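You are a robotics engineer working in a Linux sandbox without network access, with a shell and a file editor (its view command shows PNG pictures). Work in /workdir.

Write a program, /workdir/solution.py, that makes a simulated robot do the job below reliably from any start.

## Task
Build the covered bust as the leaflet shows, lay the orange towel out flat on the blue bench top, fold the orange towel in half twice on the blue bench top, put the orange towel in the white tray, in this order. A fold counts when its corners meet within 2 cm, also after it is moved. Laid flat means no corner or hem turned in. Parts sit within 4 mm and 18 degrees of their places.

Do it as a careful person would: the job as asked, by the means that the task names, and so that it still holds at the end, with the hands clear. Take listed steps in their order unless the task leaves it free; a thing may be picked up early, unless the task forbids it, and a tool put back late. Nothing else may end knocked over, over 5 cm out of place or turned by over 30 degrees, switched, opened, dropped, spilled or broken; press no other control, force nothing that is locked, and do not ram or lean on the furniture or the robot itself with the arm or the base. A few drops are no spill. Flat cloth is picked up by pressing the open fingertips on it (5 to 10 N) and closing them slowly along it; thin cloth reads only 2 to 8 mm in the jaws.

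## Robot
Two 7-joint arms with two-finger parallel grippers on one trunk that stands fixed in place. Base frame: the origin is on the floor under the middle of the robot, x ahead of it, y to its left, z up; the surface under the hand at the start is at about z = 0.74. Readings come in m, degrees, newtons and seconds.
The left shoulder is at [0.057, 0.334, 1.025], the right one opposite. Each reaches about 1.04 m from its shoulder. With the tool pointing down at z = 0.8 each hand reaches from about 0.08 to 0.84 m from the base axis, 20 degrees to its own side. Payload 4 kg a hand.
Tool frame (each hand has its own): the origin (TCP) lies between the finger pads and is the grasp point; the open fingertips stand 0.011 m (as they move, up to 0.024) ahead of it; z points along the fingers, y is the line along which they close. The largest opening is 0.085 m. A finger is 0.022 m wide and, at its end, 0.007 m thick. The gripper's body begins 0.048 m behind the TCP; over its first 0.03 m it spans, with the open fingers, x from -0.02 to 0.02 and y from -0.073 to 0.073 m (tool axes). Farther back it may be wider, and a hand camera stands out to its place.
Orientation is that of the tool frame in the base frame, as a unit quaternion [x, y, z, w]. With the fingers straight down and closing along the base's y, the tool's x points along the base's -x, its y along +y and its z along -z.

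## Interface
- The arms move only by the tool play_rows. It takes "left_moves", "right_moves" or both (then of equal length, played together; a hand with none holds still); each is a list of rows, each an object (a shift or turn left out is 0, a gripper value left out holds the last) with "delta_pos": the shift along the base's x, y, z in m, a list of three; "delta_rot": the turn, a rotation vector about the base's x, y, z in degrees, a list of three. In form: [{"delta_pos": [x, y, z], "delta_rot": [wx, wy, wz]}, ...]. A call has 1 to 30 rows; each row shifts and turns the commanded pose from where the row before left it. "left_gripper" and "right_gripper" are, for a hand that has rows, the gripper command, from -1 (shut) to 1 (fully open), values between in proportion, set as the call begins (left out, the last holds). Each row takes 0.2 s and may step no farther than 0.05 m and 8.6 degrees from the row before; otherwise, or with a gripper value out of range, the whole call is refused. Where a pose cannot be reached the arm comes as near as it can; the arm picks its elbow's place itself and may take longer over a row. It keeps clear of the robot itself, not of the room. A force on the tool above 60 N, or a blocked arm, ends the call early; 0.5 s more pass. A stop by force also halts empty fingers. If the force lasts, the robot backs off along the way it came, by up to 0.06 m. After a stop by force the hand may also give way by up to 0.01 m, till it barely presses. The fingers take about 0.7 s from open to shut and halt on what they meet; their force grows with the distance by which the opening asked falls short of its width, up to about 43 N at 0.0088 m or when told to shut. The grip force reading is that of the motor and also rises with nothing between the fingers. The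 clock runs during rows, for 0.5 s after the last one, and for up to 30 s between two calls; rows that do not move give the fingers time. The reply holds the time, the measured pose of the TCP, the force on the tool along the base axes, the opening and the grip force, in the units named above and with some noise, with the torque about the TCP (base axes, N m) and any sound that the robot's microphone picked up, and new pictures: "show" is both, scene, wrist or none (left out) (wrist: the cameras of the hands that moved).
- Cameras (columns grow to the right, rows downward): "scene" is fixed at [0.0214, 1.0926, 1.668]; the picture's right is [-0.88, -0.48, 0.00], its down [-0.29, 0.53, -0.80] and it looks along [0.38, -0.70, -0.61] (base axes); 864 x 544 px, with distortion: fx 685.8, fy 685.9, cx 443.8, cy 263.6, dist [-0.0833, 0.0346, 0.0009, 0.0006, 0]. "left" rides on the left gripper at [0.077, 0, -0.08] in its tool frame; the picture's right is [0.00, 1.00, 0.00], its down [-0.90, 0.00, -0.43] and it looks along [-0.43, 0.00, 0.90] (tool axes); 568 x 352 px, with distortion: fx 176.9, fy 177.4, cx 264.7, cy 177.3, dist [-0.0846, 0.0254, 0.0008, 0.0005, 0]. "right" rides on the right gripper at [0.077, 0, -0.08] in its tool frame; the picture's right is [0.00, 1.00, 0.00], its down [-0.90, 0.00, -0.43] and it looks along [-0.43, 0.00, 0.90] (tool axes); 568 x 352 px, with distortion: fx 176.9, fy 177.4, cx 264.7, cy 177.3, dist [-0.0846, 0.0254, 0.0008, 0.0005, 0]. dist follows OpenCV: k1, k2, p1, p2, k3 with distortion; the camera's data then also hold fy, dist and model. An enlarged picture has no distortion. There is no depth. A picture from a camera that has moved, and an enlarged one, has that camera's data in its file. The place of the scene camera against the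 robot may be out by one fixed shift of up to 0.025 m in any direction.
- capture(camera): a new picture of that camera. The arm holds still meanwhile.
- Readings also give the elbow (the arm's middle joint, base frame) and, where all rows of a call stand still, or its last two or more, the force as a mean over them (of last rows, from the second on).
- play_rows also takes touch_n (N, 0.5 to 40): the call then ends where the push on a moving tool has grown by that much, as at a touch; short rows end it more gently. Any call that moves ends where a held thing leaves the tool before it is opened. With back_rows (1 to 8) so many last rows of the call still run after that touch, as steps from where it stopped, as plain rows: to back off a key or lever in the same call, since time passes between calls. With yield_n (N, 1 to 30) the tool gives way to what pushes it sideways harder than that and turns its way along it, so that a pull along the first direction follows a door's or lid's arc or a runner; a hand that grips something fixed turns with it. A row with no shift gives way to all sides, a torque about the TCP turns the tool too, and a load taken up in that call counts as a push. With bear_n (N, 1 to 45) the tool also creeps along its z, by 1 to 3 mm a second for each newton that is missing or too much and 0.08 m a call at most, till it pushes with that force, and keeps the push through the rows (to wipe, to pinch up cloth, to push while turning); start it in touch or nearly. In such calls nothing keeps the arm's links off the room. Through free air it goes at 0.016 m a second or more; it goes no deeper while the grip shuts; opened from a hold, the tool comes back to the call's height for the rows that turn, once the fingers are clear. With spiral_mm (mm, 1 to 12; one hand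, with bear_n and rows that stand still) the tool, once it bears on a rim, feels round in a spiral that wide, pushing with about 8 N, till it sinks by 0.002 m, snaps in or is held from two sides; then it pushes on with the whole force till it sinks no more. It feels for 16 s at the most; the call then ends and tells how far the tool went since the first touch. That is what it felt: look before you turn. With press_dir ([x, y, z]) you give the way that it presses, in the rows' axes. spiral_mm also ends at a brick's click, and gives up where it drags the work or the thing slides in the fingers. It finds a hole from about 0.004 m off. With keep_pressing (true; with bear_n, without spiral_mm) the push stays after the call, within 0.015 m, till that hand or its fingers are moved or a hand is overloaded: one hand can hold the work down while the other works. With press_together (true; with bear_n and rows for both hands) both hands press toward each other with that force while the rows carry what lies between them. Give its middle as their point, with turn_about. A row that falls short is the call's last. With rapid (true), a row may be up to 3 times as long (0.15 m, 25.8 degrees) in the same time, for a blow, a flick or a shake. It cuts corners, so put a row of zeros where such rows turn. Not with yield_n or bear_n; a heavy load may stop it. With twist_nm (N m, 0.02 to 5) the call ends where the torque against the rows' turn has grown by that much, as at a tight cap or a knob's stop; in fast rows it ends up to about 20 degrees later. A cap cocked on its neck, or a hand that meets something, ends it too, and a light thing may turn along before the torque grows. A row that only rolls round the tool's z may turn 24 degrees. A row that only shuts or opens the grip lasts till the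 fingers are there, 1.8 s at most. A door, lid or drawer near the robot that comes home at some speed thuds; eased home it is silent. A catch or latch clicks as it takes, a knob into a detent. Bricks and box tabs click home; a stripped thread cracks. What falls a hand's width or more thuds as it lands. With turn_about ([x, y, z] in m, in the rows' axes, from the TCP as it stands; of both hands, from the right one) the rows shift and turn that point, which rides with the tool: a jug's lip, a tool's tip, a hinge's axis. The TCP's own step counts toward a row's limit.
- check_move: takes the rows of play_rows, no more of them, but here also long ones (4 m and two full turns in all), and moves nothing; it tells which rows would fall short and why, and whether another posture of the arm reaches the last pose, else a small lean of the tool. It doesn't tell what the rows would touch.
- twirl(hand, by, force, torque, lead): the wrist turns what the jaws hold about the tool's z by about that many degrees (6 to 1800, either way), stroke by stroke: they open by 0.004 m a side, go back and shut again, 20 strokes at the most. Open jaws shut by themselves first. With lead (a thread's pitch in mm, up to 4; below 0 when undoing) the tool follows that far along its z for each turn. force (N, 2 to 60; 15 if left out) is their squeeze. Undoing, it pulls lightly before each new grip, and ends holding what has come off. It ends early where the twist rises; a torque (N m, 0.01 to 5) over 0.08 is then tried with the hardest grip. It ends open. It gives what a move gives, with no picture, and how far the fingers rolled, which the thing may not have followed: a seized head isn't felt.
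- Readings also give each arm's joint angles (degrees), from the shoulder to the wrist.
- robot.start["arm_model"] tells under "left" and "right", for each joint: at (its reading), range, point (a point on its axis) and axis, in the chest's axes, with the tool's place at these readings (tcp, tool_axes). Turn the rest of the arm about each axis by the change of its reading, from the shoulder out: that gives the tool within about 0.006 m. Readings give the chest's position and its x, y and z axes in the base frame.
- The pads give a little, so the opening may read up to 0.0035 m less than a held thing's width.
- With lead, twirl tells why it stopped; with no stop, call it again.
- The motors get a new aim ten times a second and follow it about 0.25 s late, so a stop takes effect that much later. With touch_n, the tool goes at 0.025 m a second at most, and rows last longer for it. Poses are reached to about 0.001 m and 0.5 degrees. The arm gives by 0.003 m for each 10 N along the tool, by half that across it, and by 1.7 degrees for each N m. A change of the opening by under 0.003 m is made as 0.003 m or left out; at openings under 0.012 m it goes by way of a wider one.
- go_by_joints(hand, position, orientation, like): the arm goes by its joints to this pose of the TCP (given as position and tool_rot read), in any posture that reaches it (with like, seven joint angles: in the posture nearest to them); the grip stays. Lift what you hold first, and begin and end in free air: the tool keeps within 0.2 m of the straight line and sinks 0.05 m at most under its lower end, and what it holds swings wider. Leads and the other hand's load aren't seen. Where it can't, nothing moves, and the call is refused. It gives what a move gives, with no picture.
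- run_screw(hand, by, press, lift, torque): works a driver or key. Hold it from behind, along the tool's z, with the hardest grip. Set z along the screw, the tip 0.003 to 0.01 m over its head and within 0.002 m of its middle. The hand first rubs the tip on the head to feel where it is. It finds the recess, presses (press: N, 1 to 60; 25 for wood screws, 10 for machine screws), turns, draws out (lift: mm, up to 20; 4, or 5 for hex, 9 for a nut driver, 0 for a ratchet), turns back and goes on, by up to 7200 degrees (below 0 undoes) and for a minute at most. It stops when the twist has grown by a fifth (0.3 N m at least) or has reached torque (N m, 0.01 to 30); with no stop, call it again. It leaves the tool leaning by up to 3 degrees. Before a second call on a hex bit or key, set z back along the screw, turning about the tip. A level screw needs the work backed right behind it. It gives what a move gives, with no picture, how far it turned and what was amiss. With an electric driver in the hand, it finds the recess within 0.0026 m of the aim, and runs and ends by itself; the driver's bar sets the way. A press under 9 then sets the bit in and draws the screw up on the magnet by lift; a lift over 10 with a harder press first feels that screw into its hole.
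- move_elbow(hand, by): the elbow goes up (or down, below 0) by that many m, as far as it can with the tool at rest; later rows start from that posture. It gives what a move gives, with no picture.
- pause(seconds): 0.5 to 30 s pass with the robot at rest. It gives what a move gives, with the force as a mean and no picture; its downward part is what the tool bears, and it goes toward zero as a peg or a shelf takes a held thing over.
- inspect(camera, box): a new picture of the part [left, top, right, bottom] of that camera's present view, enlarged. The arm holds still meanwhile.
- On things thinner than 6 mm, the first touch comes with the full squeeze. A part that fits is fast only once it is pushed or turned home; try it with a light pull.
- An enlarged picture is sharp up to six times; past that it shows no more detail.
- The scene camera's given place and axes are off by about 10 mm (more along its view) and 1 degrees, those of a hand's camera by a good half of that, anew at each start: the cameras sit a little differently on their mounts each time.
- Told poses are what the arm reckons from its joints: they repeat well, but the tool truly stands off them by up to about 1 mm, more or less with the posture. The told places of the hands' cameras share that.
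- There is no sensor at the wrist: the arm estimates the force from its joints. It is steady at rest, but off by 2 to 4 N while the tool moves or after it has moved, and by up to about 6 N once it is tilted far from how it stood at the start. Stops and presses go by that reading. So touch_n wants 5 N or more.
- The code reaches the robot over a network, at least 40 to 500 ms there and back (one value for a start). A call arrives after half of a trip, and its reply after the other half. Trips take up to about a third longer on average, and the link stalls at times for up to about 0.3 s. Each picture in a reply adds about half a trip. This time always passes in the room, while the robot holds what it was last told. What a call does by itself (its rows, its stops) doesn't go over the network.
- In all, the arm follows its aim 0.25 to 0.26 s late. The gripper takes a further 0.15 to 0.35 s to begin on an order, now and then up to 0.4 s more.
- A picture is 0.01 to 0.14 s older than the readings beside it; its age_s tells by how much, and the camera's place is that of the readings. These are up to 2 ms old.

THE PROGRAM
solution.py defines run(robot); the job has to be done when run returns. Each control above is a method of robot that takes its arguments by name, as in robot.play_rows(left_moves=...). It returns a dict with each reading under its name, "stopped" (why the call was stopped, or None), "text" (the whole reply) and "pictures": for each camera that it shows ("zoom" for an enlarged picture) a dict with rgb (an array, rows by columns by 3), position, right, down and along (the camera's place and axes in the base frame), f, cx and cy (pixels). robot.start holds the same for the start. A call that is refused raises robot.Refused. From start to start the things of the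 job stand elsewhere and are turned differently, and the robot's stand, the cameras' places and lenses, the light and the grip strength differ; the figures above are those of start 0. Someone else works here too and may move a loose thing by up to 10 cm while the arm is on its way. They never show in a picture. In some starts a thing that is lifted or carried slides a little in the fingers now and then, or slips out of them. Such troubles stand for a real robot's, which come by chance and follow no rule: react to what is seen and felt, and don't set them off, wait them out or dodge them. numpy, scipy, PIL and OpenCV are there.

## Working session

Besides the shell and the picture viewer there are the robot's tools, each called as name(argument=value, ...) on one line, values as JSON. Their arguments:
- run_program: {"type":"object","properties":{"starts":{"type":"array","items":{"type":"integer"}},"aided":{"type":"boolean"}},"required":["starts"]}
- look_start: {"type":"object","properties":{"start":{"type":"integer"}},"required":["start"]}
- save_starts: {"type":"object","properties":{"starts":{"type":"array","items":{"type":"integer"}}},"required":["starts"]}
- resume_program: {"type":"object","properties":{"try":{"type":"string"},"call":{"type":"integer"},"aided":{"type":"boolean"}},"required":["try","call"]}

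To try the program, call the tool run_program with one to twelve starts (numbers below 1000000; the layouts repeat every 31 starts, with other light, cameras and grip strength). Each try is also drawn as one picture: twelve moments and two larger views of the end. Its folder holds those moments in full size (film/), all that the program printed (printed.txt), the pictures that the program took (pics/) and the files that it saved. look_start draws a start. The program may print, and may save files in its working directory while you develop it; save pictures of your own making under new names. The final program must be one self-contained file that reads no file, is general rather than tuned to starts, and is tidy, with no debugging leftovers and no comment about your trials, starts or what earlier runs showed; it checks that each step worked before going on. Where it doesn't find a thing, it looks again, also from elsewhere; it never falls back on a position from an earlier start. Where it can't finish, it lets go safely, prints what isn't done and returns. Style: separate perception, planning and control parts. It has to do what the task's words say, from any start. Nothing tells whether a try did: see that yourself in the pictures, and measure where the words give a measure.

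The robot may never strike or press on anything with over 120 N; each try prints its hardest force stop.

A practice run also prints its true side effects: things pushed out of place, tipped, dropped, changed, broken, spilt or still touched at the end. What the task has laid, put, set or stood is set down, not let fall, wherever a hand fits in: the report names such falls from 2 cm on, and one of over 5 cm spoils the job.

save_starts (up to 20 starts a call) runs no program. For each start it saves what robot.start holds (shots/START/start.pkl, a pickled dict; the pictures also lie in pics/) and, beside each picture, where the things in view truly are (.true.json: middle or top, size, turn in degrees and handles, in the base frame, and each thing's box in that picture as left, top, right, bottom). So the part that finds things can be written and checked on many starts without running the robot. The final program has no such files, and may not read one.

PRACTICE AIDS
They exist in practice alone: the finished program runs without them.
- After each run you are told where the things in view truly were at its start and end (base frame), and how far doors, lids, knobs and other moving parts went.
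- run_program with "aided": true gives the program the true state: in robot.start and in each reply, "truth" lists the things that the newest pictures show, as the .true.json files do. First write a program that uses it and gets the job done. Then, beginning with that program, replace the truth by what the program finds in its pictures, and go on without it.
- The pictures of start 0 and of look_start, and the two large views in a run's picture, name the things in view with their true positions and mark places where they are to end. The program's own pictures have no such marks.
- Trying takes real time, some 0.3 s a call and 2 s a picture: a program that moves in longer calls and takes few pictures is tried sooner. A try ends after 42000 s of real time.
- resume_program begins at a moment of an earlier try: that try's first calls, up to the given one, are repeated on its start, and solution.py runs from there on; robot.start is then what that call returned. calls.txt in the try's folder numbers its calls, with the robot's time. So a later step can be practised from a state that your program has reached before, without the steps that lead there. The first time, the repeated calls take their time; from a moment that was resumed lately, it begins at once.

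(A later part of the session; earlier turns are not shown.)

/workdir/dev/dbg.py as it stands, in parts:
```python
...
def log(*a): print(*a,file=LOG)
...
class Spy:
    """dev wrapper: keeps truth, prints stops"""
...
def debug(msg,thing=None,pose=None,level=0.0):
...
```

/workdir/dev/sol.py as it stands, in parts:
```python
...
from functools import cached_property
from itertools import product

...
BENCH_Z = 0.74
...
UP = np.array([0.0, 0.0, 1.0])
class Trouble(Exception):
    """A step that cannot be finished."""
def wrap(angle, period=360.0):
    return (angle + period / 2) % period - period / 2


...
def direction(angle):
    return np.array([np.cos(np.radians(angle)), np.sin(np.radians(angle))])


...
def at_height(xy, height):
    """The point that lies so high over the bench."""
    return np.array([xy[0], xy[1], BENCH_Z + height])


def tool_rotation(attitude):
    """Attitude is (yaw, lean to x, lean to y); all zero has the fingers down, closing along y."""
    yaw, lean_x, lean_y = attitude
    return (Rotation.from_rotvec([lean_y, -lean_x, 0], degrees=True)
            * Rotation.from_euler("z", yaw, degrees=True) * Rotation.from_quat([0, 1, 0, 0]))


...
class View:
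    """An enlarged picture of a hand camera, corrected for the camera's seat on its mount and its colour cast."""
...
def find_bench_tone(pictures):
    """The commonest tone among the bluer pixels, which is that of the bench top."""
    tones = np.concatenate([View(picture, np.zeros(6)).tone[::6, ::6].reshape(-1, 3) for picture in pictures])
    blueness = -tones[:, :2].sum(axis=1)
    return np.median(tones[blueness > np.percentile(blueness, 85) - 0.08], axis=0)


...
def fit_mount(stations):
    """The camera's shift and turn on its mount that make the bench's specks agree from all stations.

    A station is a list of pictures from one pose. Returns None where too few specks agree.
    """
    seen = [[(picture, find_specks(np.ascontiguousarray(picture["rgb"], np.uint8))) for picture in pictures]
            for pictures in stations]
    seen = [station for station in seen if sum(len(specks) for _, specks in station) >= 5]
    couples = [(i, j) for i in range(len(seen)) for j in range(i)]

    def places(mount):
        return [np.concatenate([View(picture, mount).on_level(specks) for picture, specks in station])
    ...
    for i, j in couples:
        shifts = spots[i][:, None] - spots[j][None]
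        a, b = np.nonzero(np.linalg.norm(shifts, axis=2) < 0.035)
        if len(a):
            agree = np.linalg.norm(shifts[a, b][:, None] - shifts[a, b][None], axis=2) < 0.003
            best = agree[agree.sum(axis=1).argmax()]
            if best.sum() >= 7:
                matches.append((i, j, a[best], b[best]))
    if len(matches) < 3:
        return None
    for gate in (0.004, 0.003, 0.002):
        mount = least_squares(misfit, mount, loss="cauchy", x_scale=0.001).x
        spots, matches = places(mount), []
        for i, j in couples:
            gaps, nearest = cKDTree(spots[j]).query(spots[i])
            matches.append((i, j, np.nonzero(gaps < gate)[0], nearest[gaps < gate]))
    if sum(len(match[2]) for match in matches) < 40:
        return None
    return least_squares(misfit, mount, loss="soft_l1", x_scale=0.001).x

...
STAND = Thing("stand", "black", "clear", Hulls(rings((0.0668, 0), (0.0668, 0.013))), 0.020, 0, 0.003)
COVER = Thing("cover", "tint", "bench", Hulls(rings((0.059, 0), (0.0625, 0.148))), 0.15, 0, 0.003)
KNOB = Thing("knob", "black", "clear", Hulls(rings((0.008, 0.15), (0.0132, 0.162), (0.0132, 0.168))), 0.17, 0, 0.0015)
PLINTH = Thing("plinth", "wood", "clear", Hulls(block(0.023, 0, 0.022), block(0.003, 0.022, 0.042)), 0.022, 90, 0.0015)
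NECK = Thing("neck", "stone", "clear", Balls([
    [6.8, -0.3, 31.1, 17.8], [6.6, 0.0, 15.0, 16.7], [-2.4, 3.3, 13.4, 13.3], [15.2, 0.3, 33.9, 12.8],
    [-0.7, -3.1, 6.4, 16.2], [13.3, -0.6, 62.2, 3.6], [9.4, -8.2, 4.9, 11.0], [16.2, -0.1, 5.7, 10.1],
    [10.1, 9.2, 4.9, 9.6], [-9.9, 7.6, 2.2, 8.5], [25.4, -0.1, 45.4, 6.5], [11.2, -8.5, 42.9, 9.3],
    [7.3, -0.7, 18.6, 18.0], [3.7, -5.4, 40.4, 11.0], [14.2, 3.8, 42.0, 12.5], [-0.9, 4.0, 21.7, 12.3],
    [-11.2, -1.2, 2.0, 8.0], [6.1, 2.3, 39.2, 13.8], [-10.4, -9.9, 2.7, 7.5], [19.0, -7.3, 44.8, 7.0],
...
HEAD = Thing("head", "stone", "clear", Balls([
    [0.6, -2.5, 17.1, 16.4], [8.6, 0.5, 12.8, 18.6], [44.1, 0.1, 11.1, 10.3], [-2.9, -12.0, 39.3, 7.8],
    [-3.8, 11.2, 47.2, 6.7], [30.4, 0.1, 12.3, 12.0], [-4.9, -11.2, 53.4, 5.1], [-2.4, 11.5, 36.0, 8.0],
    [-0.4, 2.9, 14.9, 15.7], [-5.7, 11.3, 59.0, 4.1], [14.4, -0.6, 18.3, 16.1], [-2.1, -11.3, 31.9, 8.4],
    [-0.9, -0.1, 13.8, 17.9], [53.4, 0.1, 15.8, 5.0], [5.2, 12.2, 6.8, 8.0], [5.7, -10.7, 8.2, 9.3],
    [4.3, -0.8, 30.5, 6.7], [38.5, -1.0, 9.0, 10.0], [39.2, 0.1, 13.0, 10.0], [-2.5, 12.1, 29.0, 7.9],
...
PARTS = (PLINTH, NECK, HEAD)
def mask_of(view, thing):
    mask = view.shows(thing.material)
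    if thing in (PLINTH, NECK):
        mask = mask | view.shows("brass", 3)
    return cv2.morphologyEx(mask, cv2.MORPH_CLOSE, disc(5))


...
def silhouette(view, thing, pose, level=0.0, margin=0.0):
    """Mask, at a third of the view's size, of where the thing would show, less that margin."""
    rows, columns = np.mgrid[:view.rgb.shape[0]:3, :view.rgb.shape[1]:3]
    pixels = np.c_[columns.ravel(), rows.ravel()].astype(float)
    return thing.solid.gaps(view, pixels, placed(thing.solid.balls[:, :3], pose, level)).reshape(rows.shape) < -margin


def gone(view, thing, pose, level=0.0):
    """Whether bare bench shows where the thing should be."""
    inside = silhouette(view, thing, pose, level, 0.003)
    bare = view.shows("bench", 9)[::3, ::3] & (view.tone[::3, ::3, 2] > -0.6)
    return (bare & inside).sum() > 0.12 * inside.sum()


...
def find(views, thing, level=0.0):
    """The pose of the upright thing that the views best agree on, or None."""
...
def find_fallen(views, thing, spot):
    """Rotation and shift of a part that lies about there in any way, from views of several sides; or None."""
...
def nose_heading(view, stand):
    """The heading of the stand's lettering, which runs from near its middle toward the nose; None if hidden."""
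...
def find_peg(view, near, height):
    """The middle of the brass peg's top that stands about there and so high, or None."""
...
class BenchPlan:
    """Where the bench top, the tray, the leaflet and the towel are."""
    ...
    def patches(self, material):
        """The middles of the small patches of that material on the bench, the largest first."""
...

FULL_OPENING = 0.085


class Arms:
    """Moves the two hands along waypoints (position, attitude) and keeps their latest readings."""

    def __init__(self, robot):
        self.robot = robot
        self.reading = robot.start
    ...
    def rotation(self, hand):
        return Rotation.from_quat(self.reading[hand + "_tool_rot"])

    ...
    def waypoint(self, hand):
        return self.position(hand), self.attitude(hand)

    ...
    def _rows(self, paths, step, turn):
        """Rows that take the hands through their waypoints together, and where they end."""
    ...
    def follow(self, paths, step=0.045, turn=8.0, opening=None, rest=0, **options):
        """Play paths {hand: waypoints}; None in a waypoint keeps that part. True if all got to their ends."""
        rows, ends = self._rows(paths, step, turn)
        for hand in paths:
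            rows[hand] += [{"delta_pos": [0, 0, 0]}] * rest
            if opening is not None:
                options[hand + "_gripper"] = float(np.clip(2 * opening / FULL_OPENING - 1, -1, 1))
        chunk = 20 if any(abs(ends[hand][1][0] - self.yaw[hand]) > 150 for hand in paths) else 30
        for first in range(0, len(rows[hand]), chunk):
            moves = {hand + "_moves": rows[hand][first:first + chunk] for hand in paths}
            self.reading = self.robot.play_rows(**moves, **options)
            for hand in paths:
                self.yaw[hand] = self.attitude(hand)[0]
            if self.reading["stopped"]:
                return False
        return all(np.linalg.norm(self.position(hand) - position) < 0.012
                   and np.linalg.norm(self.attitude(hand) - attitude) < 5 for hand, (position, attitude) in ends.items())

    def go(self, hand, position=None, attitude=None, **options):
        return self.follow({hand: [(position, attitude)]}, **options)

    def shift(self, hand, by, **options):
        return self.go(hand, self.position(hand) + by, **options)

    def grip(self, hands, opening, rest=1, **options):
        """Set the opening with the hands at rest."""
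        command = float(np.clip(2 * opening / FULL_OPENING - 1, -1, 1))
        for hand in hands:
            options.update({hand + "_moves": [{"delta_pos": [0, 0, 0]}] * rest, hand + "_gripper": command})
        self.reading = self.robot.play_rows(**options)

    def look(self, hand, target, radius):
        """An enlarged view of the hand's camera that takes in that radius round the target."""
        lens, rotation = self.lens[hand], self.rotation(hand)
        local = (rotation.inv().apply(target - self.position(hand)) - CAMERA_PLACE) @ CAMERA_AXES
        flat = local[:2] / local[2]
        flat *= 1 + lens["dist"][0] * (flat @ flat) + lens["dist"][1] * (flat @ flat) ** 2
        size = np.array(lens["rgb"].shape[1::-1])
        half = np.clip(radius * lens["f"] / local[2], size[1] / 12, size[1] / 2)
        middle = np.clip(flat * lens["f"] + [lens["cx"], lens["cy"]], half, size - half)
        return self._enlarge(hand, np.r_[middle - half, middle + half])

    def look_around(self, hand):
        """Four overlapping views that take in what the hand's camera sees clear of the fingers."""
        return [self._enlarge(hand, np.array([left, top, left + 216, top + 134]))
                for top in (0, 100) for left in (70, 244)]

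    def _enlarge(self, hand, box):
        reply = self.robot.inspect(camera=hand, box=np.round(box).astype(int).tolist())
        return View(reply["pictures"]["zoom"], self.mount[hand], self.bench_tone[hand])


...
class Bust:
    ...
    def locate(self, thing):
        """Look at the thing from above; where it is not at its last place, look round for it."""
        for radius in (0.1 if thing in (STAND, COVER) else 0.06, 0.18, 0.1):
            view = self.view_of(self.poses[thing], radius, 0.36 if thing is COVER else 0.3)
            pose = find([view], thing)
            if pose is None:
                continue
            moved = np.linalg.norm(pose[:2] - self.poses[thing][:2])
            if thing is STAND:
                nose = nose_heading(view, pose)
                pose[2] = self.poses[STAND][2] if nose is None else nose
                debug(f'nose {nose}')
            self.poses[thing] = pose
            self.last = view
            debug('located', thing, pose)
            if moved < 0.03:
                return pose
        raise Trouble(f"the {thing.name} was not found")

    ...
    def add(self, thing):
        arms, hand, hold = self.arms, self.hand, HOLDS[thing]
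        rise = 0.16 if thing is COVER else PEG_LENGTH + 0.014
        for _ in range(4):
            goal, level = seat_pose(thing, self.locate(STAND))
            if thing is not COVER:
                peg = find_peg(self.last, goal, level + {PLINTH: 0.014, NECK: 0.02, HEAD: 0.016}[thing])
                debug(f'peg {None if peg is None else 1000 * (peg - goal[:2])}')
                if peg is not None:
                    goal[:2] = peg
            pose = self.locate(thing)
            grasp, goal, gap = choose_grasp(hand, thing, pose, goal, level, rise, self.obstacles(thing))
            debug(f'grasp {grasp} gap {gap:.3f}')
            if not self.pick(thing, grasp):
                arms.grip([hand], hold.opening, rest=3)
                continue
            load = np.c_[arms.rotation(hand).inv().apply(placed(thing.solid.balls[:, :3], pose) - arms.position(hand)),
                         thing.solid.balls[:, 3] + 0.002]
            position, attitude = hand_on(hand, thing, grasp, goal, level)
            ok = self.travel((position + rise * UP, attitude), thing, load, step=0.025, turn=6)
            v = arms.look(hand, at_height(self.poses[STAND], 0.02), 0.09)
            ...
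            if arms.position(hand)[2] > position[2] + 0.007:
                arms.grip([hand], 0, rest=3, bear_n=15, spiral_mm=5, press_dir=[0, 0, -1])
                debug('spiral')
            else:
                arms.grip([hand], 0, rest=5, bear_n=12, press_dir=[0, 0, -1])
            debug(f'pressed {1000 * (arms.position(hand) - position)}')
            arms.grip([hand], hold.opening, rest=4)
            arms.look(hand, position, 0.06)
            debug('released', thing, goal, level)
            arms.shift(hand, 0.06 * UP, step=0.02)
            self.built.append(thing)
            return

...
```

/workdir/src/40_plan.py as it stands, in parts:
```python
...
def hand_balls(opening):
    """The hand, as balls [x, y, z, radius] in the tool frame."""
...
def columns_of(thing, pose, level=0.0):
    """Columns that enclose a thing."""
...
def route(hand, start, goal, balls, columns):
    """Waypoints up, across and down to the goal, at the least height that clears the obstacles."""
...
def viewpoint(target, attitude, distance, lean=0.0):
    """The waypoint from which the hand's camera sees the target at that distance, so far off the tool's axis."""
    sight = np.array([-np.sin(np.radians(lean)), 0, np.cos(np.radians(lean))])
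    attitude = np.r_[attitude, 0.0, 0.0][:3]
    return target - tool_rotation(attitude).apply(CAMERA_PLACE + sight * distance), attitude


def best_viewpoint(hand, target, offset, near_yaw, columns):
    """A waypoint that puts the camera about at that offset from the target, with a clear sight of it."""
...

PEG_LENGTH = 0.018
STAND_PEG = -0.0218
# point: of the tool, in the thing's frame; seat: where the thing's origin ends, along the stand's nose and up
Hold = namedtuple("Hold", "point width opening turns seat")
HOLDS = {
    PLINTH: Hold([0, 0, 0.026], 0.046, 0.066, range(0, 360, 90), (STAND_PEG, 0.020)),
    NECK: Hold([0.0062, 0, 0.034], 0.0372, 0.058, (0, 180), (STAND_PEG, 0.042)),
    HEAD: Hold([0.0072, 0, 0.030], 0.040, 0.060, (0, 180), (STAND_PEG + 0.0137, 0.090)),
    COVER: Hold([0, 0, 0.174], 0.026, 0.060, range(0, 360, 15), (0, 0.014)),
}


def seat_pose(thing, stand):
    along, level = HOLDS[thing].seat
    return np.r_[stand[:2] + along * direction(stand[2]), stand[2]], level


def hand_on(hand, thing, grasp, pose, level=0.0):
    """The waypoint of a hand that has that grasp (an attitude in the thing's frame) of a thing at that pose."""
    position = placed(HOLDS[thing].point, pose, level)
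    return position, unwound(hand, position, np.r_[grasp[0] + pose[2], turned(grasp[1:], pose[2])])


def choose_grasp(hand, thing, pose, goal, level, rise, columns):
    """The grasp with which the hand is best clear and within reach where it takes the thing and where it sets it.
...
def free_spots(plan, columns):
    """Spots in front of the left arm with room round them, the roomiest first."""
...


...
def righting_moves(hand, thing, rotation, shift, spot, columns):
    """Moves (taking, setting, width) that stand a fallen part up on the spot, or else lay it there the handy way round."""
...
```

```bash
cd /workdir; python3 - <<'EOF'
p='src/50_control.py';s=open(p).read()
s=s.replace('''FULL_OPENING = 0.085
''','''FULL_OPENING = 0.085
HOME = {hand: (np.array([0.38, side * 0.33, 1.09]), np.array([side * 90.0, 0, 0])) for hand, side in SIDE.items()}
EASY_POSTURE = [0, 10, 0, 95, 0, 75, 75]


def gripper_command(opening):
    return float(np.clip(2 * opening / FULL_OPENING - 1, -1, 1))
''')
s=s.replace('''                options[hand + "_gripper"] = float(np.clip(2 * opening / FULL_OPENING - 1, -1, 1))''','''                options[hand + "_gripper"] = gripper_command(opening)''')
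s=s.replace('''        command = float(np.clip(2 * opening / FULL_OPENING - 1, -1, 1))
        for hand in hands:
            options.update({hand + "_moves": [{"delta_pos": [0, 0, 0]}] * rest, hand + "_gripper": command})
        self.reading = self.robot.play_rows(**options)
''','''        for hand in hands:
            options[hand + "_moves"] = [{"delta_pos": [0, 0, 0]}] * rest
            options[hand + "_gripper"] = gripper_command(opening)
        self.reading = self.robot.play_rows(**options)

    def can_follow(self, hand, waypoints):
        rows, _ = self._rows({hand: waypoints}, 0.2, 40)
        try:
            return "every row is in reach" in self.robot.check_move(**{hand + "_moves": rows[hand]})["text"]
        except self.robot.Refused:
            return False

    def go_home(self):
        """Raise both hands and draw them in, and undo any awkward posture of the arms."""
        self.follow({hand: [(np.r_[self.position(hand)[:2], max(self.position(hand)[2], 1.0)], None),
                            (HOME[hand][0], [self.yaw[hand]])] for hand in SIDE})
        for hand, (position, attitude) in HOME.items():
            try:
                self.reading = self.robot.go_by_joints(hand=hand, position=position.tolist(), like=EASY_POSTURE,
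                                                       orientation=tool_rotation(attitude).as_quat().tolist())
                self.yaw[hand] = attitude[0]
            except self.robot.Refused:
                self.go(hand, position, attitude)
''')
open(p,'w').write(s)
EOF
cat > src/55_work.py <<'EOF'
# ======================================================================================
# Job: knowing the bench and getting about it
# ======================================================================================

# yaw, lean forward, lean outward, and the spots that the left and the right camera look at
SURVEY = [(30, 0, 0, (0.58, 0.12), (0.58, -0.33)), (95, 12, 0, (0.60, 0.30), (0.60, -0.22)),
          (170, 20, 0, (0.60, 0.45), (0.60, -0.08)), (240, 10, 0, (0.58, 0.30), (0.58, -0.22)),
          (180, 15, 0, (0.58, 0.10), (0.58, -0.38)), (100, 12, 10, (0.62, 0.48), (0.58, -0.12))]


class Workplace:
    """What is known of the things on the bench, and the hands' ways round them."""

    def __init__(self, arms):
        self.arms = arms
        self.plan = None
        self.poses = dict.fromkeys((STAND, *PARTS, COVER))
        self.built = []

    def survey(self, stations=SURVEY):
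        """Look the bench over with both hands. The first look also calibrates their cameras."""
        arms, pictures = self.arms, {hand: [] for hand in SIDE}
        arms.go_home()
        for yaw, forward, outward, *spots in stations:
            arms.follow({hand: [viewpoint(at_height(spot, 0), [side * yaw, forward, side * outward], 0.38, 12)]
                         for (hand, side), spot in zip(SIDE.items(), spots)}, rest=1)
            for hand in SIDE:
                pictures[hand].append([view.picture for view in arms.look_around(hand)])
        arms.follow({hand: [HOME[hand]] for hand in SIDE})
        if self.plan is None:
            for hand in SIDE:
                arms.mount[hand] = fit_mount(pictures[hand])
                arms.bench_tone[hand] = find_bench_tone(sum(pictures[hand], []))
        views = [View(picture, arms.mount[hand], arms.bench_tone[hand])
                 for hand in SIDE for picture in sum(pictures[hand], [])]
        self.plan = BenchPlan(views)
        for thing, old in self.poses.items():
            if thing not in self.built and not (thing is STAND and old is not None):
                self.poses[thing] = find(views, thing)
                debug('surveyed', thing, self.poses[thing])

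    def obstacles(self, *but):
        columns = [self.plan.columns()]
        for thing, pose in self.poses.items():
            if thing in self.built and thing not in but:
                columns.append(columns_of(thing, *seat_pose(thing, self.poses[STAND])))
            elif thing not in but and pose is not None:
                columns.append(columns_of(thing, pose))
        return np.vstack(columns)

    def travel(self, hand, goal, held=None, load=np.zeros((0, 4)), **options):
        """Go to the waypoint over whatever stands in between. The load is balls in the tool frame."""
        balls = np.vstack([hand_balls(max(self.arms.width(hand), options.get("opening", 0))), load])
        path = route(hand, self.arms.waypoint(hand), goal, balls, self.obstacles(held))
        arrived = self.arms.follow({hand: path}, rest=1, **options)
        if not arrived: debug(f'travel short {goal} {self.arms.waypoint(hand)} {self.arms.reading[hand + "_joint angles"]}')
        return arrived

    def view_of(self, hand, spot, radius, height=0.3, aside=(0, 0)):
        """A view of the spot from that height and that far aside, or from as near there as the hand gets."""
        target = at_height(spot, 0.02)
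        for extra in (0, 0.05, 0.1):
            goal = best_viewpoint(hand, target, np.r_[aside, height + extra], self.arms.yaw[hand], self.obstacles())
            if goal is not None:
                self.travel(hand, goal, opening=FULL_OPENING)
                break
        return self.arms.look(hand, target, radius)


EOF
cat > src/60_bust.py <<'EOF'
# ======================================================================================
# Job: the bust
# ======================================================================================


class Bust:
    """Builds the bust on its stand with the left hand and covers it."""

    hand = "left"
    order = (*PARTS, COVER)

    def __init__(self, place):
        self.place, self.arms, self.poses = place, place.arms, place.poses
        self.nose_seen = False

    def build(self):
        built = self.place.built
        for _ in range(16):
            goal = self.check_stand()
            if len(built) == len(self.order):
                return
            self.add(self.order[len(built)], goal)
        raise Trouble(f"the {self.order[min(len(built), 3)].name} could not be put in its place")

    def sight(self, thing):
        """Look at the thing from above, and more widely if it is not at its last place. Returns the view, or None."""
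        large = thing in (STAND, COVER)
        for radius in (0.1 if large else 0.06, 0.2, 0.1) if self.poses[thing] is not None else ():
            view = self.place.view_of(self.hand, self.poses[thing], radius, 0.36 if thing is COVER else 0.3)
            pose = find([view], thing)
            debug('sight', thing, pose)
            if pose is not None:
                moved = np.linalg.norm(pose[:2] - self.poses[thing][:2])
                self.poses[thing] = pose if thing is not STAND else np.r_[pose[:2], self.poses[thing][2]]
                if moved < 0.03:
                    return view
            elif radius > 0.1:
                break
        return None

    def locate(self, thing):
        """Find the thing wherever it is, and stand it up if it has fallen over. Returns a view of it."""
        for _ in range(4):
            view = self.sight(thing)
            if view is not None:
                return view
            self.poses[thing] = None
            self.place.survey(SURVEY[1:4])
            if self.poses[thing] is None and thing in PARTS:
                self.stand_up(thing)
        raise Trouble(f"the {thing.name} was not found upright")

    def check_stand(self):
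        """Look at the stand and at what was last put on it. Returns the pose that the next thing is to have."""
        built = self.place.built
        if COVER in built:
            view = self.place.view_of(self.hand, self.poses[STAND], 0.1, 0.4)
            pose = find([view], KNOB, HOLDS[COVER].seat[1])
            debug('cover check', COVER, pose)
            if pose is not None and np.linalg.norm(pose[:2] - self.poses[STAND][:2]) < 0.008:
                return None
            built.remove(COVER)
        view = self.locate(STAND)
        nose = nose_heading(view, self.poses[STAND])
        if nose is not None and not (self.nose_seen and abs(wrap(nose - self.poses[STAND][2])) < 3):
            self.poses[STAND][2], self.nose_seen = nose, True
        debug(f'nose {nose}')
        if not self.nose_seen:
            raise Trouble("the lettering of the stand was not found")
        while built and not self.shows_seated(view, built[-1]):
            view = self.place.view_of(self.hand, self.poses[STAND], 0.07, 0.25, (-0.04, 0))
            if not self.shows_seated(view, built[-1]):
                self.poses[built.pop()] = None
        thing = self.order[len(built)]
        goal, level = seat_pose(thing, self.poses[STAND])
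        peg = None if thing is COVER else find_peg(view, goal, level + HOLDS[thing].peg)
        debug(f'peg {None if peg is None else 1000 * (peg - goal[:2])}')
        return goal if peg is None else np.r_[peg, goal[2]]

    def shows_seated(self, view, part):
        pose, level = seat_pose(part, self.poses[STAND])
        inside = silhouette(view, part, pose, level, 0.003)
        share = (mask_of(view, part)[::3, ::3] & inside).sum() / max(inside.sum(), 1)
        debug(f'seated {part.name} {share:.2f}')
        return share > 0.7

    def add(self, thing, goal):
        """One try at taking the thing and setting it in its place."""
        arms, hand, place, hold = self.arms, self.hand, self.place, HOLDS[thing]
        rise, level = 0.16 if thing is COVER else hold.peg + 0.014, hold.seat[1]
        self.locate(thing)
        grasp, goal, gap = choose_grasp(hand, thing, self.poses[thing], goal, level, rise, place.obstacles(thing, *place.built))
        debug(f'grasp {grasp} gap {gap:.3f}')
        if gap < 0.002:
            self.make_room(thing)
            return
        position, attitude = hand_on(hand, thing, grasp, goal, level) if self.pick(thing, grasp) else (None, None)
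        if position is None:
            return
        if (self.carry(thing, (position + rise * UP, attitude))
                and not gone(arms.look(hand, at_height(self.poses[STAND], 0.02), 0.09), STAND, self.poses[STAND])
                and (self.lower_cover(position) if thing is COVER else self.insert(thing, position))):
            self.let_go(thing)
            debug('released', thing, goal, level)
            place.built.append(thing)
        elif self.holds(thing):
            self.put_down(thing, grasp, self.poses[thing])
        else:
            debug('LOST')
            arms.go(hand, at_height(arms.position(hand), max(0.24, arms.position(hand)[2] - BENCH_Z)), opening=FULL_OPENING)

    def holds(self, thing):
        return abs(self.arms.width(self.hand) - HOLDS[thing].width) < 0.006

    def pick(self, thing, grasp):
        """Close the hand on the upright thing. False if it is not where it was seen."""
        arms, hand, hold = self.arms, self.hand, HOLDS[thing]
        position, attitude = hand_on(hand, thing, grasp, self.poses[thing])
        above = (0.04 if thing is COVER else thing.height + 0.045 - hold.point[2]) * UP
        if not self.place.travel(hand, (position + above, attitude), opening=hold.opening):
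            arms.go_home()
            return False
        view = arms.look(hand, position, 0.06)
        if thing is COVER:
            pose = find([view], KNOB)
            debug('knob', thing, pose)
            if pose is None:
                return False
            self.poses[thing][:2] = pose[:2]
            position, attitude = hand_on(hand, thing, grasp, self.poses[thing])
        elif gone(view, thing, self.poses[thing]):
            debug('gone')
            return False
        if arms.follow({hand: [(position + 0.6 * above, attitude), (position, attitude)]}, step=0.01, touch_n=10):
            arms.grip([hand], hold.width + 0.003, rest=2)
            arms.grip([hand], 0, rest=3)
            debug('gripped')
            if self.holds(thing):
                return True
        self.let_go(thing)
        return False

    def carry(self, thing, goal):
        arms, hand, balls = self.arms, self.hand, thing.solid.balls
        turn = Rotation.from_euler("z", self.poses[thing][2], degrees=True)
        load = np.c_[(arms.rotation(hand).inv() * turn).apply(balls[:, :3] - HOLDS[thing].point), balls[:, 3] + 0.002]
        arrived = self.place.travel(hand, goal, thing, load, step=0.025, turn=6)
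        debug(f'carried {arrived}')
        return arrived and self.holds(thing)

    def insert(self, part, seat):
        """Feel the held part onto its peg and press it home. It may have slid in the fingers along their width."""
        arms, hand, peg = self.arms, self.hand, HOLDS[part].peg
        along, stops = np.r_[direction(arms.yaw[hand]), 0], []
        for offset in (0, -0.0035, 0.0035, -0.007, 0.007):
            aim = seat + offset * along
            arms.go(hand, aim + (peg + 0.012) * UP)
            arms.go(hand, aim - 0.001 * UP, step=0.004, touch_n=8)
            stops.append(arms.position(hand))
            if stops[-1][2] > seat[2] + 0.006:
                arms.grip([hand], 0, rest=3, bear_n=15, spiral_mm=3, press_dir=[0, 0, -1])
                stops.append(arms.position(hand))
            debug(f'probe {offset} {1000 * (np.array(stops[-2:]) - seat)}')
            lowest = min(stops, key=lambda stop: stop[2])
            if not self.holds(part):
                return False
            if lowest[2] < max(seat[2] + 0.006, max(stop[2] for stop in stops) - 0.009):
                if arms.position(hand)[2] > lowest[2] + 0.002:
                    arms.follow({hand: [(lowest + (peg + 0.008) * UP, None), (lowest, None)]}, step=0.004, touch_n=10)
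                arms.grip([hand], 0, rest=6, bear_n=18, press_dir=[0, 0, -1])
                debug(f'pressed {1000 * (arms.position(hand) - seat)}')
                if arms.position(hand)[2] < lowest[2] + 0.002:
                    return arms.position(hand)[2] > seat[2] - 0.009
            arms.go(hand, np.r_[arms.position(hand)[:2], seat[2] + peg + 0.012], step=0.01)
        return False

    def lower_cover(self, seat):
        """Lower the held cover over the bust until it rests on the stand's ledge."""
        arms, hand = self.arms, self.hand
        arms.go(hand, seat - 0.002 * UP, step=0.004, touch_n=8)
        debug(f'down {1000 * (arms.position(hand) - seat)}')
        if seat[2] + 0.003 < arms.position(hand)[2] < seat[2] + 0.015:
            arms.grip([hand], 0, rest=3, bear_n=10, spiral_mm=4, press_dir=[0, 0, -1])
            debug(f'spiral {1000 * (arms.position(hand) - seat)}')
        if arms.position(hand)[2] < seat[2] + 0.015:
            return self.holds(COVER)
        arms.go(hand, seat + 0.16 * UP, step=0.01)
        return False

    def let_go(self, thing):
        self.arms.grip([self.hand], HOLDS[thing].opening, rest=4)
        self.arms.shift(self.hand, 0.06 * UP, step=0.02)

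    def put_down(self, thing, grasp, pose):
        """Stand the held thing on the bench."""
        position, attitude = hand_on(self.hand, thing, grasp, pose)
        self.carry(thing, (position + 0.03 * UP, attitude))
        self.arms.go(self.hand, position - 0.002 * UP, attitude, step=0.005, touch_n=7)
        self.let_go(thing)
        self.poses[thing] = pose

    def make_room(self, thing):
        """Move away the loose thing that stands nearest to this one, or else this one itself."""
        place = self.place
        loose = [other for other in self.order if other not in place.built and self.poses[other] is not None]
        loose.sort(key=lambda other: (other is thing, np.linalg.norm(self.poses[other][:2] - self.poses[thing][:2])))
        for other in loose:
            self.locate(other)
            pose, columns = self.poses[other], place.obstacles(other)
            spot = free_spots(place.plan, place.obstacles())[0]
            grasp, goal, gap = choose_grasp(self.hand, other, pose, np.r_[spot, pose[2]], 0.0, 0.03, columns)
            if gap > 0.002 and self.pick(other, grasp):
                self.put_down(other, grasp, goal)
                return

    def stand_up(self, part):
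        """One try at finding a fallen part and standing it up."""
        arms, hand, place = self.arms, self.hand, self.place
        known = [pose[:2] for pose in self.poses.values() if pose is not None]
        for spot in place.plan.patches(part.material)[:4]:
            if min(np.linalg.norm(spot - other) for other in known) < 0.025:
                continue
            views = [place.view_of(hand, spot, 0.07, 0.24, 0.13 * direction(angle)) for angle in (90, 180, 270)]
            fallen = find_fallen(views + [place.view_of(hand, spot, 0.07)], part, spot)
            debug(f'fallen {spot * 1000} {None if fallen is None else (fallen[0].apply(UP) * 100, fallen[1] * 1000)}', part, np.r_[spot, 0])
            if fallen is None:
                continue
            columns = place.obstacles(part)
            free = free_spots(place.plan, columns)[0]
            moves = righting_moves(hand, part, *fallen, free, columns)
            for taking, setting, width in islice(moves, 25):
                back = [end[0] - 0.06 * tool_rotation(end[1]).apply(UP) for end in (taking, setting)]
                high = [(at_height(end[0], 0.14), end[1]) for end in (taking, setting)]
                if arms.can_follow(hand, [high[0], taking, *high, setting]):
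                    break
            else:
                continue
            debug(f'righting {taking} {setting} {width}')
            place.travel(hand, (back[0], taking[1]), opening=width + 0.018)
            arms.go(hand, *taking, step=0.008, touch_n=10)
            arms.grip([hand], width + 0.003, rest=2)
            arms.grip([hand], 0, rest=3)
            debug('righting grip')
            if arms.width(hand) > width / 2:
                arms.shift(hand, 0.06 * UP, step=0.02)
                load = np.array([[0, 0, 0.01, 0.06]])
                if place.travel(hand, (setting[0] + 0.025 * UP, setting[1]), part, load, step=0.025, turn=6):
                    arms.go(hand, setting[0] - 0.004 * UP, step=0.004, touch_n=6)
            debug(f'righting set {1000 * (arms.position(hand) - setting[0])}')
            arms.grip([hand], min(width + 0.03, FULL_OPENING), rest=4)
            arms.shift(hand, -0.07 * arms.rotation(hand).apply(UP), step=0.015)
            self.poses[part] = np.r_[free, 0]
            return


EOF
python3 - <<'EOF'
p='/workdir/src/40_plan.py';s=open(p).read()
a=s.index('PEG_LENGTH = 0.018');b=s.index('def seat_pose')
s=s[:a]+'''STAND_PEG = -0.0218
# point: of the tool, in the thing's frame; seat: where the thing's origin ends, along the stand's nose and up;
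# peg: the length of the peg that it goes on
Hold = namedtuple("Hold", "point width opening turns seat peg")
HOLDS = {
    PLINTH: Hold([0, 0, 0.026], 0.046, 0.066, range(0, 360, 90), (STAND_PEG, 0.020), 0.014),
    NECK: Hold([0.0062, 0, 0.034], 0.0372, 0.058, (0, 180), (STAND_PEG, 0.042), 0.020),
    HEAD: Hold([0.005, 0, 0.030], 0.040, 0.060, (0, 180), (STAND_PEG + 0.0137, 0.090), 0.016),
    COVER: Hold([0, 0, 0.174], 0.027, 0.060, range(0, 360, 15), (0, 0.014), 0),
}


'''+s[b:]
open(p,'w').write(s)
p='/workdir/src/00_head.py';s=open(p).read()
s=s.replace('from itertools import product','from itertools import islice, product')
open(p,'w').write(s)
p='/workdir/src/10_camera.py';s=open(p).read()
s=s.replace("Returns None where too few specks agree.","Where too few specks agree, the camera is taken to sit as told.")
s=s.replace('''    if len(matches) < 3:
        return None''','''    if len(matches) < 3:
        return np.zeros(6)''').replace('''for match in matches) < 40:
        return None''','''for match in matches) < 40:
        return np.zeros(6)''')
open(p,'w').write(s)
EOF
cat > dev/b1.py <<'EOF'
def run(robot):
    A=Arms(Spy(robot));t0=time.time()
    try:
        W=Workplace(A);W.survey();log([A.reading[h+'_joint angles'] for h in SIDE],W.plan.tray)
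        Bust(W).build()
        debug('done')
        A.go_home()
    except Exception as e:
        import traceback;log(traceback.format_exc());print(repr(e))
    log(time.time()-t0)
EOF
cat > mk.sh <<'EOF'
#!/bin/bash
cd /workdir; cat src/*.py > dev/sol.py; cat src/*.py dev/dbg.py dev/$1.py > solution.py; python3 -m pyflakes solution.py 2>/dev/null | grep -v "imported but" | head; python3 -c "import ast;ast.parse(open('solution.py').read())"
EOF
chmod +x mk.sh; ./mk.sh b1
```

```text
(no output)
```

run_program(starts=[1,3,7,8,14,16,17,23], aided=true)

```text
start 1: the program ran to its end; ended at 262 s after 186 calls; force stops 0; side effects: none; picture: runs/016_start1/film.png
truly, at the start (base frame, m): walnut plinth middle [0.424, 0.153, 0.761], turned -116.0 degrees; grey bust neck middle [0.521, 0.388, 0.772], turned -122.0 degrees; grey bust head middle [0.532, 0.096, 0.773], turned 123.0 degrees; clear dust cover middle [0.708, 0.323, 0.825], turned -138.0 degrees; orange towel middle [0.571, -0.214, 0.759], its own corners [[0.532, -0.182, 0.741], [0.63, -0.111, 0.754], [0.62, -0.21, 0.769], [0.516, -0.348, 0.741]], 30% lying open; blue bench top top [0.72, -0.15, 0.74], turned -90.0 degrees; white tray top [0.56, -0.52, 0.744], turned -90.0 degrees; bust stand middle [0.665, 0.14, 0.757], turned -90.0 degrees; white tray middle [0.56, -0.52, 0.755], turned -90.0 degrees; leaflet middle [0.876, -0.218, 0.873], turned -78.0 degrees
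truly, at the end (base frame, m): walnut plinth middle [0.665, 0.118, 0.781], turned -92.0 degrees; grey bust neck middle [0.665, 0.123, 0.814], turned -91.0 degrees; grey bust head middle [0.666, 0.149, 0.863], turned -91.0 degrees; clear dust cover middle [0.708, 0.323, 0.825], turned -138.0 degrees; orange towel middle [0.571, -0.214, 0.759], its own corners [[0.532, -0.182, 0.741], [0.63, -0.111, 0.754], [0.62, -0.21, 0.769], [0.516, -0.348, 0.741]], 30% lying open; blue bench top top [0.72, -0.15, 0.74], turned -90.0 degrees; white tray top [0.56, -0.52, 0.744], turned -90.0 degrees; bust stand middle [0.665, 0.14, 0.757], turned -90.0 degrees; white tray middle [0.56, -0.52, 0.755], turned -90.0 degrees
Trouble('the cover could not be put in its place')

start 3: the program ran to its end; ended at 429 s after 335 calls; force stops 0; side effects: none; picture: runs/016_start3/film.png
truly, at the start (base frame, m): walnut plinth middle [0.504, 0.395, 0.761], turned -114.0 degrees; grey bust neck middle [0.469, 0.294, 0.772], turned 137.0 degrees; grey bust head middle [0.494, 0.187, 0.773], turned 116.0 degrees; clear dust cover middle [0.636, 0.362, 0.825], turned -97.0 degrees; orange towel middle [0.568, -0.152, 0.757], its own corners [[0.524, -0.119, 0.741], [0.623, -0.063, 0.752], [0.652, -0.154, 0.789], [0.509, -0.29, 0.741]], 34% lying open; blue bench top top [0.72, -0.1, 0.74], turned -90.0 degrees; white tray top [0.56, -0.47, 0.744], turned -90.0 degrees; bust stand middle [0.665, 0.19, 0.757], turned -90.0 degrees; white tray middle [0.56, -0.47, 0.755], turned -90.0 degrees; leaflet middle [0.859, -0.215, 0.873], turned -96.0 degrees
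truly, at the end (base frame, m): walnut plinth middle [0.665, 0.168, 0.781], turned 89.0 degrees; grey bust neck middle [0.664, 0.174, 0.814], turned -91.0 degrees; grey bust head middle [0.664, 0.2, 0.863], turned -91.0 degrees; clear dust cover middle [0.664, 0.188, 0.839], turned -97.0 degrees; orange towel middle [0.568, -0.152, 0.757], its own corners [[0.524, -0.119, 0.741], [0.623, -0.063, 0.752], [0.652, -0.154, 0.789], [0.509, -0.29, 0.741]], 34% lying open; blue bench top top [0.72, -0.1, 0.74], turned -90.0 degrees; white tray top [0.56, -0.47, 0.744], turned -90.0 degrees; white tray middle [0.56, -0.47, 0.755], turned -90.0 degrees
Trouble('the stand was not found upright')

start 7: the program ran to its end; ended at 342 s after 253 calls; force stops 0; side effects: none; picture: runs/016_start7/film.png
truly, at the start (base frame, m): walnut plinth middle [0.468, 0.316, 0.761], turned -23.0 degrees; grey bust neck middle [0.47, 0.124, 0.772], turned 58.0 degrees; grey bust head middle [0.375, 0.281, 0.773], turned 15.0 degrees; clear dust cover middle [0.48, 0.551, 0.825], turned -32.0 degrees; orange towel middle [0.527, -0.008, 0.758], its own corners [[0.485, 0.047, 0.742], [0.625, 0.079, 0.754], [0.577, -0.034, 0.746], [0.442, -0.11, 0.741]], 31% lying open; blue bench top top [0.67, 0.05, 0.74], turned -90.0 degrees; white tray top [0.51, -0.32, 0.744], turned -90.0 degrees; bust stand middle [0.615, 0.34, 0.757], turned -90.0 degrees; white tray middle [0.51, -0.32, 0.755], turned -90.0 degrees
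truly, at the end (base frame, m): walnut plinth middle [0.615, 0.317, 0.781], turned 0.0 degrees; grey bust neck middle [0.615, 0.322, 0.814], turned -90.0 degrees; grey bust head middle [0.616, 0.348, 0.863], turned -92.0 degrees; clear dust cover middle [0.615, 0.338, 0.839], turned -32.0 degrees; orange towel middle [0.527, -0.008, 0.758], its own corners [[0.485, 0.047, 0.742], [0.625, 0.079, 0.754], [0.577, -0.034, 0.746], [0.442, -0.11, 0.741]], 31% lying open; blue bench top top [0.67, 0.05, 0.74], turned -90.0 degrees; white tray top [0.51, -0.32, 0.744], turned -90.0 degrees; white tray middle [0.51, -0.32, 0.755], turned -90.0 degrees; bust stand middle [0.615, 0.34, 0.757], turned -90.0 degrees
Trouble('the stand was not found upright')

start 8: the program ran to its end; ended at 322 s after 265 calls; force stops 0; side effects: none; picture: runs/016_start8/film.png
truly, at the start (base frame, m): walnut plinth middle [0.509, 0.326, 0.761], turned 104.0 degrees; grey bust neck middle [0.6, 0.34, 0.772], turned -108.0 degrees; grey bust head middle [0.464, 0.158, 0.773], turned 123.0 degrees; clear dust cover middle [0.707, 0.463, 0.825], turned 5.0 degrees; orange towel middle [0.634, -0.067, 0.76], its own corners [[0.614, -0.021, 0.741], [0.73, -0.023, 0.762], [0.661, -0.086, 0.776], [0.519, -0.152, 0.741]], 29% lying open; blue bench top top [0.77, 0.0, 0.74], turned -90.0 degrees; white tray top [0.61, -0.37, 0.744], turned -90.0 degrees; bust stand middle [0.715, 0.29, 0.757], turned -90.0 degrees
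truly, at the end (base frame, m): walnut plinth middle [0.715, 0.268, 0.781], turned -180.0 degrees; grey bust neck middle [0.714, 0.273, 0.814], turned -88.0 degrees; grey bust head middle [0.714, 0.299, 0.863], turned -91.0 degrees; clear dust cover middle [0.714, 0.288, 0.839], turned 1.0 degrees; orange towel middle [0.634, -0.067, 0.76], its own corners [[0.614, -0.021, 0.741], [0.73, -0.023, 0.762], [0.661, -0.086, 0.776], [0.519, -0.152, 0.741]], 29% lying open; blue bench top top [0.77, 0.0, 0.74], turned -90.0 degrees; white tray top [0.61, -0.37, 0.744], turned -90.0 degrees; white tray middle [0.61, -0.37, 0.755], turned -90.0 degrees
Trouble('the stand was not found upright')

start 14: the program ran to its end; ended at 263 s after 263 calls; force stops 0; side effects: none; picture: runs/016_start14/film.png
truly, at the start (base frame, m): walnut plinth middle [0.568, 0.126, 0.761], turned -137.0 degrees; grey bust neck middle [0.588, -0.013, 0.772], turned -75.0 degrees; grey bust head middle [0.579, 0.255, 0.773], turned -151.0 degrees; clear dust cover middle [0.73, 0.35, 0.825], turned 7.0 degrees; orange towel middle [0.71, -0.177, 0.76], its own corners [[0.689, -0.13, 0.741], [0.795, -0.105, 0.756], [0.737, -0.209, 0.772], [0.603, -0.264, 0.741]], 28% lying open; blue bench top top [0.77, -0.1, 0.74], turned -90.0 degrees; white tray top [0.61, -0.47, 0.744], turned -90.0 degrees; bust stand middle [0.715, 0.19, 0.757], turned -90.0 degrees
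truly, at the end (base frame, m): walnut plinth middle [0.716, 0.168, 0.781], turned 179.0 degrees; grey bust neck middle [0.715, 0.172, 0.814], turned -90.0 degrees; grey bust head middle [0.716, 0.198, 0.863], turned -90.0 degrees; clear dust cover middle [0.938, 0.298, 0.805], turned 72.0 degrees; orange towel middle [0.71, -0.177, 0.76], its own corners [[0.689, -0.13, 0.741], [0.795, -0.105, 0.756], [0.737, -0.209, 0.772], [0.603, -0.264, 0.741]], 28% lying open; blue bench top top [0.77, -0.1, 0.74], turned -90.0 degrees; white tray top [0.61, -0.47, 0.744], turned -90.0 degrees; white tray middle [0.61, -0.47, 0.755], turned -90.0 degrees
Trouble('the cover was not found upright')

start 16: the program ran to its end; ended at 298 s after 251 calls; force stops 0; side effects: none; picture: runs/016_start16/film.png
truly, at the start (base frame, m): walnut plinth middle [0.51, 0.234, 0.761], turned -5.0 degrees; grey bust neck middle [0.49, 0.415, 0.772], turned -94.0 degrees; grey bust head middle [0.446, 0.135, 0.773], turned -140.0 degrees; clear dust cover middle [0.709, 0.374, 0.825], turned 3.0 degrees; orange towel middle [0.577, -0.2, 0.759], its own corners [[0.554, -0.149, 0.741], [0.671, -0.158, 0.765], [0.613, -0.228, 0.769], [0.466, -0.281, 0.741]], 30% lying open; blue bench top top [0.72, -0.1, 0.74], turned -90.0 degrees; white tray top [0.56, -0.47, 0.744], turned -90.0 degrees; bust stand middle [0.665, 0.19, 0.757], turned -90.0 degrees; white tray middle [0.56, -0.47, 0.755], turned -90.0 degrees
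truly, at the end (base frame, m): walnut plinth middle [0.665, 0.169, 0.781], turned -1.0 degrees; grey bust neck middle [0.665, 0.174, 0.814], turned -91.0 degrees; grey bust head middle [0.666, 0.201, 0.863], turned -92.0 degrees; clear dust cover middle [0.663, 0.19, 0.839], turned 2.0 degrees; orange towel middle [0.577, -0.2, 0.759], its own corners [[0.554, -0.149, 0.741], [0.671, -0.158, 0.765], [0.613, -0.228, 0.769], [0.466, -0.281, 0.741]], 30% lying open; blue bench top top [0.72, -0.1, 0.74], turned -90.0 degrees; white tray top [0.56, -0.47, 0.744], turned -90.0 degrees; white tray middle [0.56, -0.47, 0.755], turned -90.0 degrees
Trouble('the stand was not found upright')

start 17: the program ran to its end; ended at 292 s after 254 calls; force stops 0; side effects: none; picture: runs/016_start17/film.png
truly, at the start (base frame, m): walnut plinth middle [0.442, 0.34, 0.761], turned 124.0 degrees; grey bust neck middle [0.585, 0.153, 0.772], turned 114.0 degrees; grey bust head middle [0.374, 0.125, 0.773], turned 159.0 degrees; clear dust cover middle [0.581, 0.453, 0.825], turned 15.0 degrees; orange towel middle [0.523, -0.063, 0.761], its own corners [[0.492, -0.03, 0.741], [0.595, 0.031, 0.756], [0.571, -0.064, 0.764], [0.447, -0.184, 0.741]], 28% lying open; blue bench top top [0.67, 0.0, 0.74], turned -90.0 degrees; white tray top [0.51, -0.37, 0.744], turned -90.0 degrees; bust stand middle [0.615, 0.29, 0.757], turned -90.0 degrees; white tray middle [0.51, -0.37, 0.755], turned -90.0 degrees; leaflet middle [0.794, -0.105, 0.873], turned -90.0 degrees
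truly, at the end (base frame, m): walnut plinth middle [0.615, 0.267, 0.781], turned 90.0 degrees; grey bust neck middle [0.616, 0.272, 0.814], turned -91.0 degrees; grey bust head middle [0.616, 0.298, 0.863], turned -90.0 degrees; clear dust cover middle [0.616, 0.289, 0.839], turned 15.0 degrees; orange towel middle [0.523, -0.063, 0.761], its own corners [[0.492, -0.03, 0.741], [0.595, 0.031, 0.756], [0.571, -0.064, 0.764], [0.447, -0.184, 0.741]], 28% lying open; blue bench top top [0.67, 0.0, 0.74], turned -90.0 degrees; white tray top [0.51, -0.37, 0.744], turned -90.0 degrees; white tray middle [0.51, -0.37, 0.755], turned -90.0 degrees; bust stand middle [0.615, 0.29, 0.757], turned -90.0 degrees
Trouble('the stand was not found upright')

start 23: the program ran to its end; ended at 422 s after 316 calls; force stops 0; side effects: none; picture: runs/016_start23/film.png
truly, at the start (base frame, m): walnut plinth middle [0.535, 0.202, 0.761], turned 75.0 degrees; grey bust neck middle [0.606, 0.31, 0.772], turned 83.0 degrees; grey bust head middle [0.483, 0.294, 0.773], turned -131.0 degrees; clear dust cover middle [0.621, 0.481, 0.825], turned -40.0 degrees; orange towel middle [0.649, -0.062, 0.759], its own corners [[0.625, -0.018, 0.741], [0.741, -0.022, 0.762], [0.68, -0.075, 0.75], [0.545, -0.146, 0.741]], 27% lying open; blue bench top top [0.77, 0.0, 0.74], turned -90.0 degrees; white tray top [0.61, -0.37, 0.744], turned -90.0 degrees; bust stand middle [0.715, 0.29, 0.757], turned -90.0 degrees; white tray middle [0.61, -0.37, 0.755], turned -90.0 degrees; leaflet middle [0.881, -0.089, 0.873], turned -91.0 degrees
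truly, at the end (base frame, m): walnut plinth middle [0.716, 0.269, 0.781], turned 89.0 degrees; grey bust neck middle [0.716, 0.274, 0.814], turned -92.0 degrees; grey bust head middle [0.717, 0.3, 0.863], turned -92.0 degrees; clear dust cover middle [0.716, 0.291, 0.839], turned -42.0 degrees; orange towel middle [0.649, -0.062, 0.759], its own corners [[0.625, -0.018, 0.741], [0.741, -0.022, 0.762], [0.68, -0.075, 0.75], [0.545, -0.146, 0.741]], 27% lying open; blue bench top top [0.77, 0.0, 0.74], turned -90.0 degrees; white tray top [0.61, -0.37, 0.744], turned -90.0 degrees; white tray middle [0.61, -0.37, 0.755], turned -90.0 degrees
Trouble('the stand was not found upright')
```

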